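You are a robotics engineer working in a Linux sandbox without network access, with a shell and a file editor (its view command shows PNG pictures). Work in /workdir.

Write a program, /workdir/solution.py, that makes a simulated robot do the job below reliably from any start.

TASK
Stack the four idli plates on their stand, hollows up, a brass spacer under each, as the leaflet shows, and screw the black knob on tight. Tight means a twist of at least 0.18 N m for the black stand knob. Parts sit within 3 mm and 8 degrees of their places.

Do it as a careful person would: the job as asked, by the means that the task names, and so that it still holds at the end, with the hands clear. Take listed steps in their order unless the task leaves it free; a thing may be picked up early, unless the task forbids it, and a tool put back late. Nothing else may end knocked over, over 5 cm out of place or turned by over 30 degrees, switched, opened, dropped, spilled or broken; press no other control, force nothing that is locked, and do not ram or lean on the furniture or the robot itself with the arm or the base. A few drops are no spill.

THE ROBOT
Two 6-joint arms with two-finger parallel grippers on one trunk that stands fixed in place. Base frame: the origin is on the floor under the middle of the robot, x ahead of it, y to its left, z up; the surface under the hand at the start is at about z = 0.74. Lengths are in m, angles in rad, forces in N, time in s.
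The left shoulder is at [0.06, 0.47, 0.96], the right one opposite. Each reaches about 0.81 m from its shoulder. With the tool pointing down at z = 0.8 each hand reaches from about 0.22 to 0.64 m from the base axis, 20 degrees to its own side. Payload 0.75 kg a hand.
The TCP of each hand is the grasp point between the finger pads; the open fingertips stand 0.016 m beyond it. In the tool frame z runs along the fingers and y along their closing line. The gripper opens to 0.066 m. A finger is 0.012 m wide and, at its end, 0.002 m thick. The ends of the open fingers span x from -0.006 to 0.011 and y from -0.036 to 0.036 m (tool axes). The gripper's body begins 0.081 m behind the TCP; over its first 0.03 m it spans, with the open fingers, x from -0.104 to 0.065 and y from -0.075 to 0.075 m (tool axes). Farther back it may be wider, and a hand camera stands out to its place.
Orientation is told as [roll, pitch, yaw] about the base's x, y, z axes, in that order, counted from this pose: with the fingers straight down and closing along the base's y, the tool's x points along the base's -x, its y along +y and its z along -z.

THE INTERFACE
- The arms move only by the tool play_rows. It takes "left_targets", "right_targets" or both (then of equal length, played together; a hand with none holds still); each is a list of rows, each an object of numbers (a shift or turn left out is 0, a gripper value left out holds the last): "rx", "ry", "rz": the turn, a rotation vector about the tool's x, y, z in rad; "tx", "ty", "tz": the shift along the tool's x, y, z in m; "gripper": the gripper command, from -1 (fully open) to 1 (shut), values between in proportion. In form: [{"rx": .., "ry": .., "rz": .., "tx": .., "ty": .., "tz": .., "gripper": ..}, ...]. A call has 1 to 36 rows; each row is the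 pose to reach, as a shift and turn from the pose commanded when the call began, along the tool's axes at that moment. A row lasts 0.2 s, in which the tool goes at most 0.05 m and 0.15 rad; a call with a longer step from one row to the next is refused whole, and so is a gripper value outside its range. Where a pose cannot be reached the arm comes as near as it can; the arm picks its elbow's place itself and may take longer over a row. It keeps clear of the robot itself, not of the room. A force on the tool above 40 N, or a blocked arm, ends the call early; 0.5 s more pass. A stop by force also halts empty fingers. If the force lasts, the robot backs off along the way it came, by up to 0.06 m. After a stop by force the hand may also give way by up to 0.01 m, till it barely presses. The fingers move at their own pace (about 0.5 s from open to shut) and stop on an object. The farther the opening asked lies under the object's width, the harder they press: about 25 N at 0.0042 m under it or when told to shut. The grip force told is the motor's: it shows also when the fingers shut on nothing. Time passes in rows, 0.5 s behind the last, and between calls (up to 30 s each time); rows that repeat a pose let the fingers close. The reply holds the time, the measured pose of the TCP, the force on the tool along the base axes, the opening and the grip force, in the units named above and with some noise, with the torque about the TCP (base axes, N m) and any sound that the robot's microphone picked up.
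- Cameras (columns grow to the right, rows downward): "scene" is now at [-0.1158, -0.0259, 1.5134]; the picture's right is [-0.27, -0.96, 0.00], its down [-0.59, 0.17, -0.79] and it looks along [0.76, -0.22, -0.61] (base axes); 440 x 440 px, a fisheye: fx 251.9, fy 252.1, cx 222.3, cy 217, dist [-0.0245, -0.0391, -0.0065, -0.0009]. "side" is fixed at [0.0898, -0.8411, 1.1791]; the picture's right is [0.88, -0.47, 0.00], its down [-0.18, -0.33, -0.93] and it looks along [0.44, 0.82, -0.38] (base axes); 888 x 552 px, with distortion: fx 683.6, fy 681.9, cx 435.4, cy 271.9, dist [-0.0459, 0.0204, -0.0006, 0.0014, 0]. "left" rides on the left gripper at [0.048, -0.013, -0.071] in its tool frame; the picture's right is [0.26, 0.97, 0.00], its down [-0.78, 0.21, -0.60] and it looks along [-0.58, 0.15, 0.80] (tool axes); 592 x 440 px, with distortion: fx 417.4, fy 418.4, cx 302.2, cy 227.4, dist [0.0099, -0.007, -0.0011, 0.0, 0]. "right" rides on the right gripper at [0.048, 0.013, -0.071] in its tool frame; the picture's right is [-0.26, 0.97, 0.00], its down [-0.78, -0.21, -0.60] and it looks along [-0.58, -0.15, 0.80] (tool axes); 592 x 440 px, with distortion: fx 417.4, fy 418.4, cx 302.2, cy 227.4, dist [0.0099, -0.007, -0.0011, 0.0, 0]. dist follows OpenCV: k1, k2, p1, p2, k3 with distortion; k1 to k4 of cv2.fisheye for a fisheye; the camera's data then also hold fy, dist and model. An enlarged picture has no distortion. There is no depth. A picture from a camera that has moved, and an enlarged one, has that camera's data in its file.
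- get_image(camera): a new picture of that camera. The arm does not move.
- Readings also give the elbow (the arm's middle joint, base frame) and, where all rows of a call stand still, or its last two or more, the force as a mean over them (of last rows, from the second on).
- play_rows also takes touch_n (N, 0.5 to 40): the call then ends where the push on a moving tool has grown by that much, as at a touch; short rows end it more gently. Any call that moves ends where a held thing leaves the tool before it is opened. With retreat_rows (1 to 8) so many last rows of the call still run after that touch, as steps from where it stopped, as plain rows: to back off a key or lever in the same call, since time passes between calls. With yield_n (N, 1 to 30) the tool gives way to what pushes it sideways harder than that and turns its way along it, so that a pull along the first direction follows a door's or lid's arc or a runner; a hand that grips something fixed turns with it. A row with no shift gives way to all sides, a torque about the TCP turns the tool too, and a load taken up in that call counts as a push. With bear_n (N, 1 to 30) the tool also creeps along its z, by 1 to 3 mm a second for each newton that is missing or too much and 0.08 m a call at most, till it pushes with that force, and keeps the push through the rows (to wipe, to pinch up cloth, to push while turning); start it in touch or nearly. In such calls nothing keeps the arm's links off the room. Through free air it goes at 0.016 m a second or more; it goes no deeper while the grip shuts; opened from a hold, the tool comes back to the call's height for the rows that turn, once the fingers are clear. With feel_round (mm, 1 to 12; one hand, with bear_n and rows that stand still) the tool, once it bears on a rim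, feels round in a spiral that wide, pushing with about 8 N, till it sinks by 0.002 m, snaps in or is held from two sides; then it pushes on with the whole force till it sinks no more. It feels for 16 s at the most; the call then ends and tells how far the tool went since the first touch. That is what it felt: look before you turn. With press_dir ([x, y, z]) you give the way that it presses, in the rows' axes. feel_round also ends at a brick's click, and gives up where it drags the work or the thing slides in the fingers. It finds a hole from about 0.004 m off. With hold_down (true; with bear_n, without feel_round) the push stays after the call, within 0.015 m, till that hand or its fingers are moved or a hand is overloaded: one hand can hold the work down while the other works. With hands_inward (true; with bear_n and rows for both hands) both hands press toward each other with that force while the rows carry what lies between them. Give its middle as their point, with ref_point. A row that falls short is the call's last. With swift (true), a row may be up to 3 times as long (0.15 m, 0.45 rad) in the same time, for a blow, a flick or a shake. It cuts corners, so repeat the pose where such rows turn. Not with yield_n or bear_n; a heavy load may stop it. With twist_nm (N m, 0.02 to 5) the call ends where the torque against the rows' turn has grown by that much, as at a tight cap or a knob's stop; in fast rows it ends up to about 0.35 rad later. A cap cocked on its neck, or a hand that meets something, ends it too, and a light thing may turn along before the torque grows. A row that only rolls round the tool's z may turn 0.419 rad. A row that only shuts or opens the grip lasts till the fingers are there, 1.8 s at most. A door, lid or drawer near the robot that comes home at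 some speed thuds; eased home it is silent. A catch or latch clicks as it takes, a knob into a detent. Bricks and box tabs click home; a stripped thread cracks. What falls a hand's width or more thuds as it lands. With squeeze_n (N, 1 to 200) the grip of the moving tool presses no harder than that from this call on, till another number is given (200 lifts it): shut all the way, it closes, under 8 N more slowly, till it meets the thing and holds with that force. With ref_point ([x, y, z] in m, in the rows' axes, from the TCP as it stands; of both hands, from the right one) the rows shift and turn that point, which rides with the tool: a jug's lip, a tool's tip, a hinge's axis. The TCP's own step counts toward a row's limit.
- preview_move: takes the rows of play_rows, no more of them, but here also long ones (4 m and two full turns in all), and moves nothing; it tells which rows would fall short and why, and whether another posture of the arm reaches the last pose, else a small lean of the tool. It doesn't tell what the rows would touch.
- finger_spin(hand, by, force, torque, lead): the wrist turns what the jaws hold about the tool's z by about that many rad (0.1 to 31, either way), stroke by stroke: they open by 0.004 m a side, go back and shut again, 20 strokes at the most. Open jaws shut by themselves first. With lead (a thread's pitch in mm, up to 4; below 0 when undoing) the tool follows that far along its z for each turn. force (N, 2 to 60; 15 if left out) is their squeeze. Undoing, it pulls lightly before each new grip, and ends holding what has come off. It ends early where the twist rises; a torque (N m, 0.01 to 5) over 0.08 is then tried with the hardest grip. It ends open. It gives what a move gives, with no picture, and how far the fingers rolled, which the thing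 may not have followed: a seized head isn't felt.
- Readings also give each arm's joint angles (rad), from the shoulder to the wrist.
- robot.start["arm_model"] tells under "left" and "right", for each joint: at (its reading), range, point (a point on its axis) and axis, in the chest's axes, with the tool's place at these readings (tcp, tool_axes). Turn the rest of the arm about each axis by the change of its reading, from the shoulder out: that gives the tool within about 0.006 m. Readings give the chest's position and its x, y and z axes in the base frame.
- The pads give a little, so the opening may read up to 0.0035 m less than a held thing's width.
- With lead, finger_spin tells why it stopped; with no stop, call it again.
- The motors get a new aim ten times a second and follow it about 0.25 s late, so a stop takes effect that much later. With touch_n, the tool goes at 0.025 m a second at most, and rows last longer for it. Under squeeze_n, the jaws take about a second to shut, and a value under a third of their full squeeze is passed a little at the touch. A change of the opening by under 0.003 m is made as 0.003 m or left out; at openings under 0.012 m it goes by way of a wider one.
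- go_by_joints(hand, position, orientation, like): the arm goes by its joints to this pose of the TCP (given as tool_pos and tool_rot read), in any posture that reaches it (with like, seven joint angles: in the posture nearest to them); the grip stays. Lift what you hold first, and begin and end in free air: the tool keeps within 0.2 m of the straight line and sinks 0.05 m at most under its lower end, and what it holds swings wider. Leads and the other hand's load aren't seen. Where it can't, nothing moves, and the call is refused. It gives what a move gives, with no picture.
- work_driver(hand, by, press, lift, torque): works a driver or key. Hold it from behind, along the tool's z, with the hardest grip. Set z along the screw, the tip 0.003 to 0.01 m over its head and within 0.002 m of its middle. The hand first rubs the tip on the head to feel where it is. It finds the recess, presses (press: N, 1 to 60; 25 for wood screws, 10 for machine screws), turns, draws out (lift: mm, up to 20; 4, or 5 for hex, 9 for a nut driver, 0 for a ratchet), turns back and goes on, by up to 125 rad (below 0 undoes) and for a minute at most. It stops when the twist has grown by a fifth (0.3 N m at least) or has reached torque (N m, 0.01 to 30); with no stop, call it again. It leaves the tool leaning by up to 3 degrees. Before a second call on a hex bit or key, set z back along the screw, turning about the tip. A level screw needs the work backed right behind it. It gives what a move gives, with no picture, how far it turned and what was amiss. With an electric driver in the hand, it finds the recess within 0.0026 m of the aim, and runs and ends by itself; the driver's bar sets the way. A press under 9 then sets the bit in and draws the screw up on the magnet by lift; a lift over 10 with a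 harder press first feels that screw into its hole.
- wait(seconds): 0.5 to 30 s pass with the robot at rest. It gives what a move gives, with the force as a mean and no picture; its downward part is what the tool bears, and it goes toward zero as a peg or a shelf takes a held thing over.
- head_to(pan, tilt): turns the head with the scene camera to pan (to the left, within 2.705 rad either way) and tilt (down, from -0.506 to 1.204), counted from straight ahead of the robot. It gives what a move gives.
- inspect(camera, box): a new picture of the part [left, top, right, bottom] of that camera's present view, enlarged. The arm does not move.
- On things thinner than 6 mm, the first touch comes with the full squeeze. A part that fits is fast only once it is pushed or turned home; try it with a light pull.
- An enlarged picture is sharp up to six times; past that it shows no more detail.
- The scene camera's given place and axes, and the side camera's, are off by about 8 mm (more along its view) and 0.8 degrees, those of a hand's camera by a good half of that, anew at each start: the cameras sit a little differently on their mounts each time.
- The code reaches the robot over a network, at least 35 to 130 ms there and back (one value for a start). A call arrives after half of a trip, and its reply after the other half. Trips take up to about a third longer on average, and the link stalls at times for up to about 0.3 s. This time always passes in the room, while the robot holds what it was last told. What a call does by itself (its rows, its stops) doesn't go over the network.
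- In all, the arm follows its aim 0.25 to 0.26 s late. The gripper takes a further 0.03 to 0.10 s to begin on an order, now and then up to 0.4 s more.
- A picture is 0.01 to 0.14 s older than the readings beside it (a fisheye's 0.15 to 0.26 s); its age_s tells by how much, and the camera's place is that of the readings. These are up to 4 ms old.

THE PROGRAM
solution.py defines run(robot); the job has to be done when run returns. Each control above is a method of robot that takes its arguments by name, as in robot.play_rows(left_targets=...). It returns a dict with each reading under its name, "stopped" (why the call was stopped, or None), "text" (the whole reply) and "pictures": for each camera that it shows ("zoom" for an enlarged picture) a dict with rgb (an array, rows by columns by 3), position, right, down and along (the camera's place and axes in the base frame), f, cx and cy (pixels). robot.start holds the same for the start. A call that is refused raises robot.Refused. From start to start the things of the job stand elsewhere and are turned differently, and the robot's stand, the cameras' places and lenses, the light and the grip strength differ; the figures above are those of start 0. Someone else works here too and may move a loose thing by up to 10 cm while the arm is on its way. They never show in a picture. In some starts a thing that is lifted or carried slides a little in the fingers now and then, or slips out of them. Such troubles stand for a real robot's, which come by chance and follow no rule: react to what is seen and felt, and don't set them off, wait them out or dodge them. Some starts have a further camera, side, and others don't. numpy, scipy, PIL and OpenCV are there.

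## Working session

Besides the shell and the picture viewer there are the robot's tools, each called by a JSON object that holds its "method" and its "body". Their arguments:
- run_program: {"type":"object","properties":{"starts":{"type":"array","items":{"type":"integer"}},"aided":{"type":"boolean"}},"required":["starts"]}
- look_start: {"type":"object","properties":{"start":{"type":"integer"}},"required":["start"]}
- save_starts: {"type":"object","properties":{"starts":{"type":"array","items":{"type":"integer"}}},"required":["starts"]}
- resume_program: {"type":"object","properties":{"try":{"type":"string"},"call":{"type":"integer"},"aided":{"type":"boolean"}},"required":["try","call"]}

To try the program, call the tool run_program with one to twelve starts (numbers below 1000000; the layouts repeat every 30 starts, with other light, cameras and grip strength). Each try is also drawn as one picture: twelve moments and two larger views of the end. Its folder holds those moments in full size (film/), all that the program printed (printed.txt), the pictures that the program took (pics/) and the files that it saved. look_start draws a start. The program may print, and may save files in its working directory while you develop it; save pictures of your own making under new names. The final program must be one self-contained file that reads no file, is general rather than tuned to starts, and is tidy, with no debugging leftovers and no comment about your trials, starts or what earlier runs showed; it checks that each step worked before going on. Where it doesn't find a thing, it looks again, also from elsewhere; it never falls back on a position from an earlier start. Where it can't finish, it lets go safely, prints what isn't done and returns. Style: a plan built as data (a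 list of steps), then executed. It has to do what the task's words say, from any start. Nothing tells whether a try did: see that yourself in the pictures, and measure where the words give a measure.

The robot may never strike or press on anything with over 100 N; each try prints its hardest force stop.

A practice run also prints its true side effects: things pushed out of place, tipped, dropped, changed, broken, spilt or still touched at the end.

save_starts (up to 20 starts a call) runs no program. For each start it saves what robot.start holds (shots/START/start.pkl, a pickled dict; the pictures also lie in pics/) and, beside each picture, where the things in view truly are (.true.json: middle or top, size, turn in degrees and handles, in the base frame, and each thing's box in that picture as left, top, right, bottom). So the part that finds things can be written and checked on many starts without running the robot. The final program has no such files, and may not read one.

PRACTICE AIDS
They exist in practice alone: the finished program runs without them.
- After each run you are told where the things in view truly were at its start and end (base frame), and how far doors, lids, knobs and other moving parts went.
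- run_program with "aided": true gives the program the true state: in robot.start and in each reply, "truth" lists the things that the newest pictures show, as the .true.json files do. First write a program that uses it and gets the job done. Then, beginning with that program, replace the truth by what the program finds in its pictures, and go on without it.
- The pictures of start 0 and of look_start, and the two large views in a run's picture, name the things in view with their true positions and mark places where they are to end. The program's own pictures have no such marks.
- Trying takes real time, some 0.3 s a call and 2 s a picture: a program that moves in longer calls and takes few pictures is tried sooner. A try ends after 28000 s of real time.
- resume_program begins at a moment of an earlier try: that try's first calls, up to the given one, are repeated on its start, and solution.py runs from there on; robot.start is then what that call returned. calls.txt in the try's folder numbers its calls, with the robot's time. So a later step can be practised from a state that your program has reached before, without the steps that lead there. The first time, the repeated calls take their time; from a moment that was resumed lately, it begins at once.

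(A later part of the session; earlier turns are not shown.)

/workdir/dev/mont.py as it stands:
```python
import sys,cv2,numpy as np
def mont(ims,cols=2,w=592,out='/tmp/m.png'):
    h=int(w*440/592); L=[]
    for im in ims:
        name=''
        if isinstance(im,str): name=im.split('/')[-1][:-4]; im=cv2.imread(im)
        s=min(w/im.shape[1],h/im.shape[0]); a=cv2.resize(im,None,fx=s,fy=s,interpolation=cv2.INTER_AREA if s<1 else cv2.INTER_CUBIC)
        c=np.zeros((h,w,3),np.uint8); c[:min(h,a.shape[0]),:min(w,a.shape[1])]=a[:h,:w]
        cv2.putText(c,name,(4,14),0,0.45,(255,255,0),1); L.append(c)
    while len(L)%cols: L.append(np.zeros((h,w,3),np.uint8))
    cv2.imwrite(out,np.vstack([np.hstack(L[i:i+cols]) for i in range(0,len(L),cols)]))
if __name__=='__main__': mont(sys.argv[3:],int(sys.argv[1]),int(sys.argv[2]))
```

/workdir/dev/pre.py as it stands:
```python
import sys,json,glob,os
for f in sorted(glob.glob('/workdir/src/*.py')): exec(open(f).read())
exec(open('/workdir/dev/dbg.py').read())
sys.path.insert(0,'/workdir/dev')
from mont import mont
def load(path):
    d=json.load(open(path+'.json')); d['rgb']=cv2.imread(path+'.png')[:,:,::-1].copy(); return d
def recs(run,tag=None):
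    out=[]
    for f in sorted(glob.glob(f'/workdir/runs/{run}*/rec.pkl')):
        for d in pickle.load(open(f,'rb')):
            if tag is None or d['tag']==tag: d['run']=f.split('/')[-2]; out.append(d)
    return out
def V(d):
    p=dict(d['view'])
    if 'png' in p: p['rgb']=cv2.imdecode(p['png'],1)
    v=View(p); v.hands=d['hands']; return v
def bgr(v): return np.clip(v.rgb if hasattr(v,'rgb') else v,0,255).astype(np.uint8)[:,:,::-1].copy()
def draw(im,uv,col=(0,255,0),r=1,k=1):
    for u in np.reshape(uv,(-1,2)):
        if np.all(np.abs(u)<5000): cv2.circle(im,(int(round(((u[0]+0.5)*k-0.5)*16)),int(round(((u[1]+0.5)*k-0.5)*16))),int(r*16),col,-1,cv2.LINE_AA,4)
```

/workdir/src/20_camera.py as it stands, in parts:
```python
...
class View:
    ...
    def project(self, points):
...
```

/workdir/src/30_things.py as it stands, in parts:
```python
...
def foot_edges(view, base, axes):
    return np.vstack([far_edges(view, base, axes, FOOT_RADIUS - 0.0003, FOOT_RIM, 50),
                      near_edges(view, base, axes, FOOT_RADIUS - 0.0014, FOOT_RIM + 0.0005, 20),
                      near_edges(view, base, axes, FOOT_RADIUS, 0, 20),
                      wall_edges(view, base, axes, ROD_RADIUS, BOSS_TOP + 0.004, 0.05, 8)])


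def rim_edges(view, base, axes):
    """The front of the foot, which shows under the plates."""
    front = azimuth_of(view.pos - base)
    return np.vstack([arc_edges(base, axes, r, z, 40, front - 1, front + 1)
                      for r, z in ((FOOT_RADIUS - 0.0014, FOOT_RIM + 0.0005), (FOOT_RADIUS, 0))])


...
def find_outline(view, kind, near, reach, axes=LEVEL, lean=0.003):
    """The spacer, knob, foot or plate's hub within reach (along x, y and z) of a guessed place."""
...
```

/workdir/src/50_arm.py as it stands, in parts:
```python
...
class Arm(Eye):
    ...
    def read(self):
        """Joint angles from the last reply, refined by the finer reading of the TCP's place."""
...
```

```bash
cd /workdir && grep -v "press\|lower\|  rod" runs/016_start1/log.txt | cut -c1-200 | tail -52; echo; grep -v "press\|lower\|  rod" runs/016_start6/log.txt | cut -c1-160 | head -60;  python3 - <<'EOF'
exec(open('dev/pre.py').read())
ims=[]
for run,n in (('016_start1',3),('016_start6',0)):
  for d in [d for d in recs(run,'see_stack') if 'kind' not in d['loc']][:n]:
    v=V(d); t=find_outline(v,'foot',d['loc']['base'],[0.025,0.025,0]); im=bgr(v); draw(im,v.project(foot_edges(v,t.base,t.axes)[:,:3])); ims.append(im)
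for run,sel in (('016_start1',(1,2,4)),('016_start6',(3,4,5))):
  D=recs(run,'see_rim')
  for i in sel:
    d=D[i]; v=V(d); t=find_outline(v,'rim',d['loc']['near'],[d['loc']['reach']]*2+[0]); im=bgr(v); draw(im,v.project(rim_edges(v,t.base,t.axes)[:,:3]),r=0.7); ims.append(im)
mont(ims,3,520)
EOF
```

```text
555 grip 0 0 0 [-0.01  0.57  1.77 -0.02  0.79  0.  ] [ 1.02  0.62  0.95 -0.02  1.56  0.  ]
557 close [-0.1  0.6  0.3] 0.6719
566 settle [-0.5 -0.2 -0.6]
567 width 0.03
569 held [-0.5 -0.  -0.1] [-0.18 -0.14  0.  ] 0.8475 0.03
571 rim [ 0.1 -0.1 -0. ] 0.5625
572 held [-0.3 -0.   0.1] [ 0.53 -0.4  -0.  ] 0.8305 0.03
580 hover [ 0.3  0.2 -1.2]
590 rim [-0.   0.1 -0. ] 0.55
591 held [-0.   0.   0.1] [ 0.03  0.07 -0.  ] 0.8305 0.03
593 hover [-0.1 -0.3  0.1]
606 top plate [-2.2  0.1  0.4] [ 0.12 -0.02] 0.53 12
607 top knob [ 0.1 -0.8  6.8] 0.7656
607 ===== screw the knob tight 595.7
609 top plate [0.  0.2 0.3] [ 0.08 -0.06] 0.49 12
610 top knob [-0.1 -0.9  6.9] 0.7656
612 close [ 0.3  0.4 -0.6] 0.7812
615 close [-0.1 -0.5  0.1] 0.8594
621 stroke 0 [ 0.1 -1.  -5.5] [0.7 0.9 0.7]
622 width 0.03
626 close [-5.3  0.9 -0.8] 0.8594
632 stroke 5.286 [-5.2 -0.  -6.3] [ 0.7 -0.   0.7]
633 width 0.03
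637 close [-0.8 -1.  -0.6] 0.8594
639 stroke 10.57 [-6.  -1.  -6.9] [0.4 0.3 0.4]
640 width 0.03
644 close [ 0.1 -2.  -0.7] 0.7969
647 stroke 15.86 [-5.9 -3.  -7.6] [-0.6 -0.  -1. ]
648 width 0.03
652 close [ 0.  -0.1 -0.9] 0.8438
658 stroke 21.14 [-5.9 -3.2 -8.5] [-0.4  0.7  0.3]
659 width 0.03
663 close [-1.4  0.1 -0.6] 0.8438
664 stroke 26.43 [-7.3 -3.  -9.1] [-0.4 -0.5 -0.8]
665 width 0.03
669 close [-0.1 -0.8 -0.9] 0.8125
669 stroke 31.72 [ -7.3  -3.8 -10. ] [-0.3  0.1  0.3]
670 width 0.0302
674 close [-1.9 -0.4 -0.7] 0.8594
676 stroke 37 [ -9.2  -4.2 -10.7] [ 0.   0.6 -0. ]
677 width 0.03
681 close [-4.6  0.5 -0.6] 0.8438
684 stroke 42.29 [-13.8  -3.6 -11.3] [0.1 0.5 1.9]
685 width 0.03
686 STOPPED stopped in row 6 (right hand): the torque grew by the amount asked; the commanded pose is now the measured one
689 close [-3.   0.8  0.2] 0.8438
689 stroke 47.57 [-16.8  -2.8 -11.1] [-0.3 -0.4  1.9]
690 width 0.0302
699 twists [0.   0.26 0.26 0.32 0.36 0.38 0.4  0.47]
704 top plate [-17.   -1.4   0.2] [ 0.1  -0.04] -19.18 12
705 top knob [-1.   0.1  1.3] 0.875
705 ===== take the hands clear 750

0 ===== find the parts 0
17 survey [518.6  26.1 740. ] [('spacer', array([427.3, 237.6]), 0.92), ('spacer', array([ 496.4, -164.5]), 0.97), ('spacer', array([485.7, 239.2]), 0.97), ('sp
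17 ===== calibrate the arms and cameras 4.2
32 learn left 0.1318 [ 0.   -0.01 -0.01 -0.59 -1.66 -3.73] 5 5
32 learn right 0.413 [ 0.   -0.25  0.35  2.44 -0.73  4.18] 5 5
35 feet [0.9716981132075472, 0.9528301886792453]
35 agree 2.14 [ -6.3   1.5 -13.3] [0.21 0.29 1.03] [0.41, -1.01]
35 ===== find the parts exactly 24.2
52 survey [522.6  26.8 740. ] [('spacer', array([434.9, 243.8]), 0.91), ('spacer', array([494.5, 244.4]), 0.96), ('spacer', array([ 447.6, -174.6]), 0.97), ('sp
52 ===== bring the stand within reach 28.7
52 place [522.6  26.8 740. ] [428.8 -57.5 740. ] 1.692 0.5597 0.6437 0.5532
54 foot [1.8 0.  0.3] 0.7453
59 rim [-1.7  0.9  0. ] 0.8875
59 rod [524.   25.9] [-0.5 -1.   0. ]
67 rod width 0.0058 30
68 lifted [-3.4  2.  10.5]
74 foot [ 2.3 -1.5 -0.1] 0.6604
74 set down [ 7.1 -3.6  0. ]
74 ===== put spacer 1 on the rod 61.2
77 foot [-0.1  4.1  0.1] 0.6698
82 rim [ 0.2 -0.4  0. ] 0.9125
82 rod [433.3 -60.5] [-2.5 -3.5  0. ]
84 look spacer [-0.   0.7  0.7] [-0.02 -0.03] 0.9783
84 grip 3.262 25 30 [ 0.57  0.61  1.82  0.6   0.44 -1.25] [ 0.85  0.42  1.38 -0.04  0.92 -0.07]
86 close [-0.4  0.3 -0.1] 0.9891
92 settle [-0.4  0.3  0.3]
93 width 0.0166
95 held [-0.3 -0.2 -0.1] [-0.22 -0.47  0.  ] 0.9853 0.0166
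97 rim [-0.1 -0.1  0. ] 0.9
98 held [ 0. -0.  0.] [-0.01 -0.04  0.  ] 0.9706 0.0166
108 hover [-0.4 -0.   0.5]
114 through 0.8676
122 foot [2.2 2.7 0.1] 0.6698
123 top spacer [-1.3 -2.   0.6] 0.8261
123 ===== put plate 1 on the rod 114.8
128 rim [ 0.3 -0.4  0. ] 0.95
128 rod [433.1 -60.9] [-2.3 -3.1  0. ]
130 look plate [ 0.5 -0.5  0.6] [0.   0.07] 12
130 grip 3.262 25 -30 [ 0.49  0.49  2.   -0.77  0.4   1.21] [ 0.85  0.41  1.35 -0.04  0.95 -0.07]
132 close [ 0.1 -0.5 -0.3] 0.8194
137 settle [ 0.1 -0.   0.4]
138 width 0.0192
140 held [ 0.1 -0.2  0.3] [-0.22 -0.36  0.  ] 0.9355 0.0192
141   vents [ 0.2 -0.3  0.3] [-0.29 -0.2  -0.2 ] 6
143 rim [3.1 0.2 0. ] 0.525
143 TROUBLE put plate 1 on the rod the stand has been moved 13
166 survey [434.2 -60.7 740. ] [('spacer', array([434.9, 243.8]), 0.92), ('spacer', array([494.5, 244.4]), 0.96), ('spacer', array([ 495.9, -166. ]), 0.98), ('p
166 place [434.2 -60.7 740. ] [434.2 -60.7 740. ] 0.4923 0.4923 0.6495 0.5545
174 foot [1.9 3.3 0.1] 0.6321
175 top spacer [-1.7 -2.4  1.1] 0.837
180 rim [0.2 0.1 0. ] 0.925
180 rod [433.3 -61.3] [-2.9 -3.9  0. ]
182 look plate [ 0.5 -0.5  0.7] [-0.07 -0.01] 12
182 grip 3.288 25 -30 [ 0.49  0.49  2.   -0.78  0.4   1.21] [ 0.85  0.41  1.35 -0.04  0.95 -0.07]
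184 close [-0.3 -0.5 -0.7] 0.8611
186 settle [-0.6 -0.4 -0.1]
187 width 0.0192
189 held [-0.7 -0.3  0.2] [-0.29 -0.58  0.  ] 0.9194 0.0192
190   vents [-0.7 -0.3  0.2] [-0.29 -0.58  0.  ] 0.9194
192 rim [3.1 0.1 0. ] 0.5375
```

View /tmp/m.png

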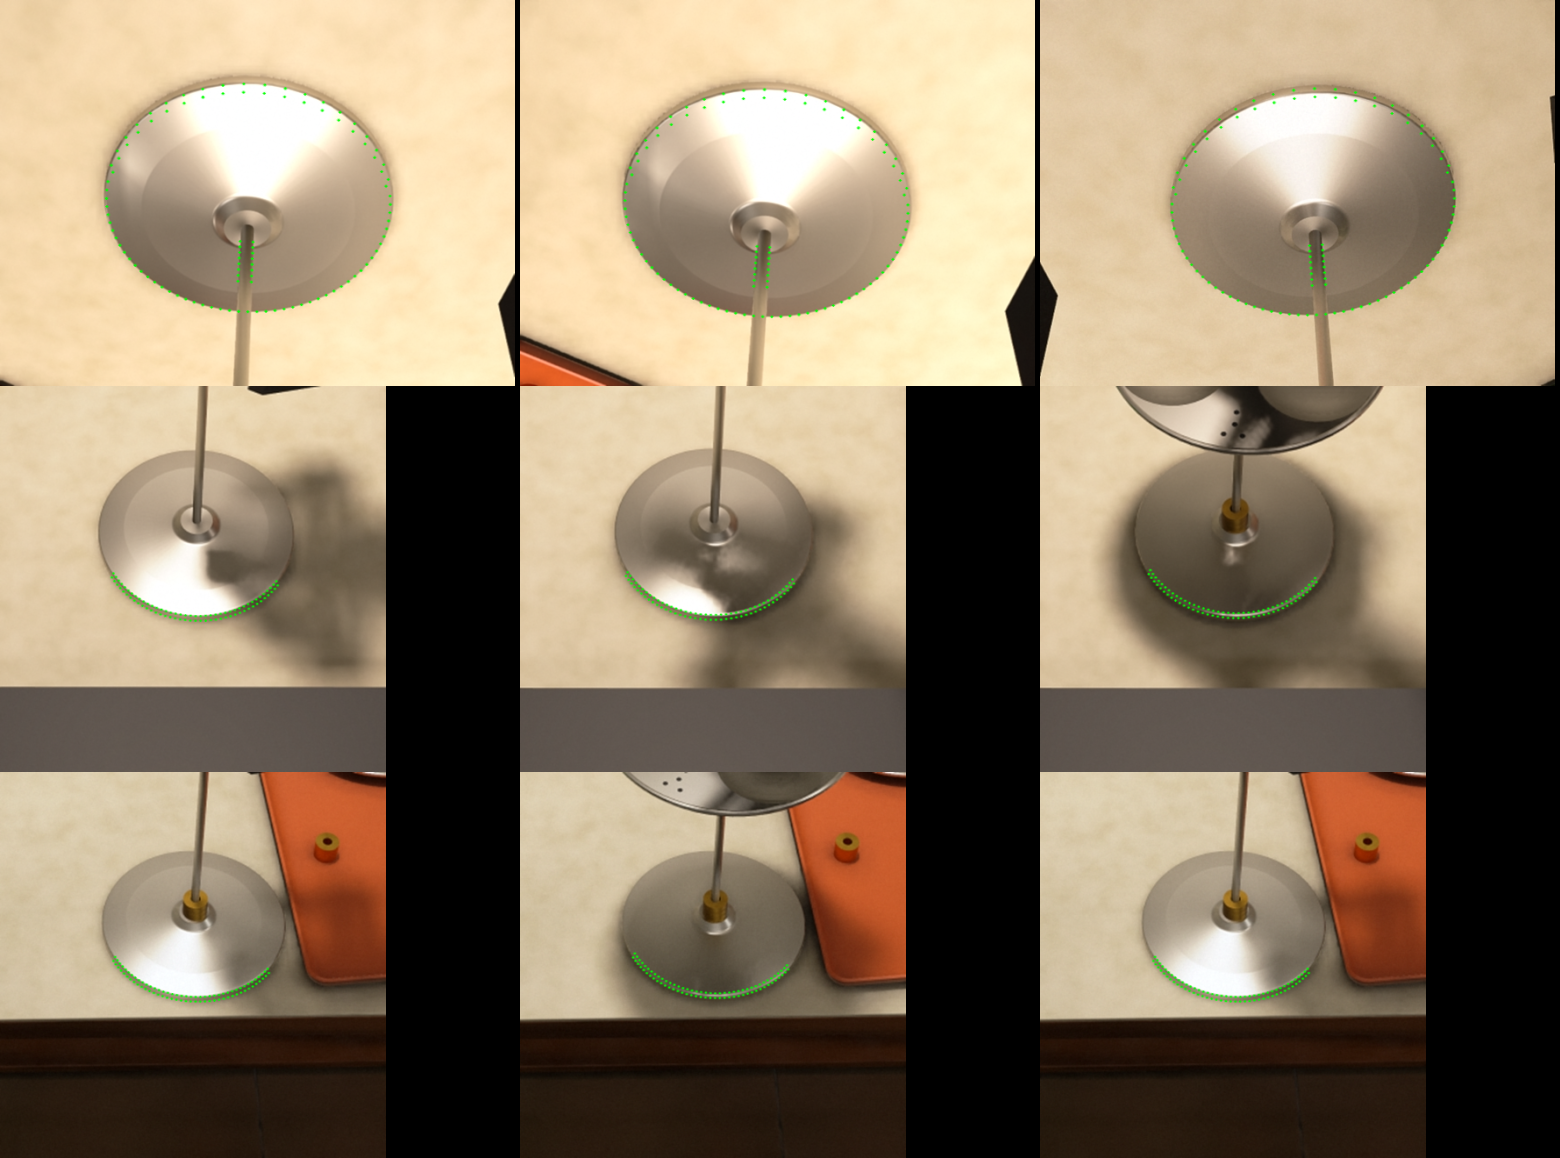

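```bash
cd /workdir && awk '$1>=578 && $1<=604' runs/016_start1/log.txt | cut -c1-120; grep -B16 -A2 "does not come" runs/016_start6/log.txt | cut -c1-120; grep -h "through\|  rod" runs/016_start*/log.txt | awk '{printf "%s:%s ", $2,$3}'; python3 - <<'EOF'
exec(open('dev/pre.py').read())
ims=[]
D=recs('016_start6','put_on')+recs('016_start1','put_on')[:4]+recs('016_start2','put_on')[:3]
for d in D:
    v=V(d); ims.append(bgr(v))
mont(ims,3,520)
EOF
```

```text
580 hover [ 0.3  0.2 -1.2]
580   press [ 0.3  0.2 -5.2] [0.8, 1.5, -1.5]
581   press [-1.  -0.6 -2.5] [7.6, 12.4, 2.1]
582   press [-1.1 -0.  -1.8] [5.6, 8.4, 2.4]
583   press [-0.8 -0.3 -0.9] [3.1, 5.1, 3.1]
584   press [-0.8 -0.5 -0.8] [1.7, 0.7, 4.9]
585   press [-0.7 -0.5 -0.8] [2.8, 4.0, 7.3]
586   press [-0.7 -0.4 -0.8] [4.0, 6.1, 10.2]
587   press [-0.7 -0.5 -0.8] [0.2, 0.0, 8.6]
590 rim [-0.   0.1 -0. ] 0.55
591 held [-0.   0.   0.1] [ 0.03  0.07 -0.  ] 0.8305 0.03
593 hover [-0.1 -0.3  0.1]
593   press [-0.1 -0.3 -3.9] [4.5, 6.9, 2.7]
594   press [-0.5  0.4 -0.6] [6.3, 9.9, 7.9]
595   press [-0.2  0.1 -0.3] [4.2, 7.6, 9.4]
596   press [-0.  -0.5  0.1] [3.7, 5.0, 12.5]
597   press [ 0.4 -0.7  0.2] [-2.9, -1.1, 7.2]
598   press [ 0.3 -1.5  0.9] [2.3, 5.6, 13.4]
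599   press [ 0.5 -1.7  1.4] [-1.0, 0.3, 9.2]
600   press [ 1.1 -0.6  4.7] [5.0, 8.2, 14.1]
239 width 0.0192
241 held [-1.2 -0.2  0.4] [-0.06 -0.61 -0.  ] 0.9355 0.0192
242   vents [-1.2 -0.2  0.4] [-0.15 -0.43 -0.46] 6
244 rim [-0.5  1.2  0. ] 0.725
245 held [ 0.   0.1 -0. ] [0.11 0.05 0.  ] 0.9677 0.0192
246   vents [ 0.  0. -0.] [-0.05 -0.02 -0.07] 6
259 hover [ 0.5 -0.2  0.8]
259   press [ 0.5 -0.2 -3.2] [7.5, 7.1, -1.8]
260   press [ 1.5  0.7 -0.6] [5.9, 6.9, 0.0]
261   press [-0.2  0.2 -0.7] [1.8, 2.7, 0.1]
262   press [-0.5  0.4  1. ] [2.1, 2.5, 1.8]
263   press [-0.7  0.8  2.6] [-3.1, -3.8, -0.6]
264   press [0.2 0.2 4.7] [-1.6, -2.6, -1.0]
265   lower [-0.5 -0.9 -0.8] [0.5, 0.5, 1.7]
266   lower [-0.   0.  -1.3] [1.2, 0.6, 1.7]
267 through 0.3913
267 TROUBLE put plate 1 on the rod the rod does not come through the plate 13
290 survey [432.8 -62.3 740. ] [('spacer', array([434.9, 243.8]), 0.91), ('spacer', array([494.5, 244.5]), 0.96), ('spac
290 place [432.8 -62.3 740. ] [432.8 -62.3 740. ] 0.4737 0.4737 0.6499 0.5524
rod:0.8478 rod:0.8043 rod:0.9239 rod:0.8696 through:0.8222 rod:0.9239 rod:0.8696 through:0.5978 rod:0.9348 rod:0.8913 rod:0.9348 rod:0.8587 rod:0.9348 rod:0.8696 through:0.875 rod:0.9348 rod:0.8696 through:0.5 rod:0.6087 rod:0.8913 through:0.6374 rod:0.5652 rod:0.8913 rod:0.7826 rod:0.9239 through:0.9348 rod:0.8478 rod:0.8152 through:0.618 rod:0.8478 rod:0.8043 through:0.75 rod:0.8043 rod:0.4674 rod:0.8804 rod:0.7609 rod:0.9348 rod:0.913 through:0.5109 rod:0.9348 rod:0.9348 rod:0.9348 rod:0.9239 through:0.5217 rod:0.9348 rod:0.9022 through:0.5543 rod:0.9348 rod:0.9239 through:0.8587 rod:0.7826 rod:0.6522 through:0.4348 rod:0.75 rod:0.6304 through:0.5543 rod:0.8587 rod:0.5326 through:0.4891 rod:0.7717 rod:0.5326 through:0.5978 rod:0.75 rod:0.5435 rod:0.9022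 rod:0.9457 rod:0.9348 rod:0.9457 through:0.8676 rod:0.9239 rod:0.9457 rod:0.9348 rod:0.9022 rod:0.9348 rod:0.9457 through:0.3913 TROUBLE:put rod:0.9348 rod:0.9457 rod:0.9348 rod:0.9457 
```

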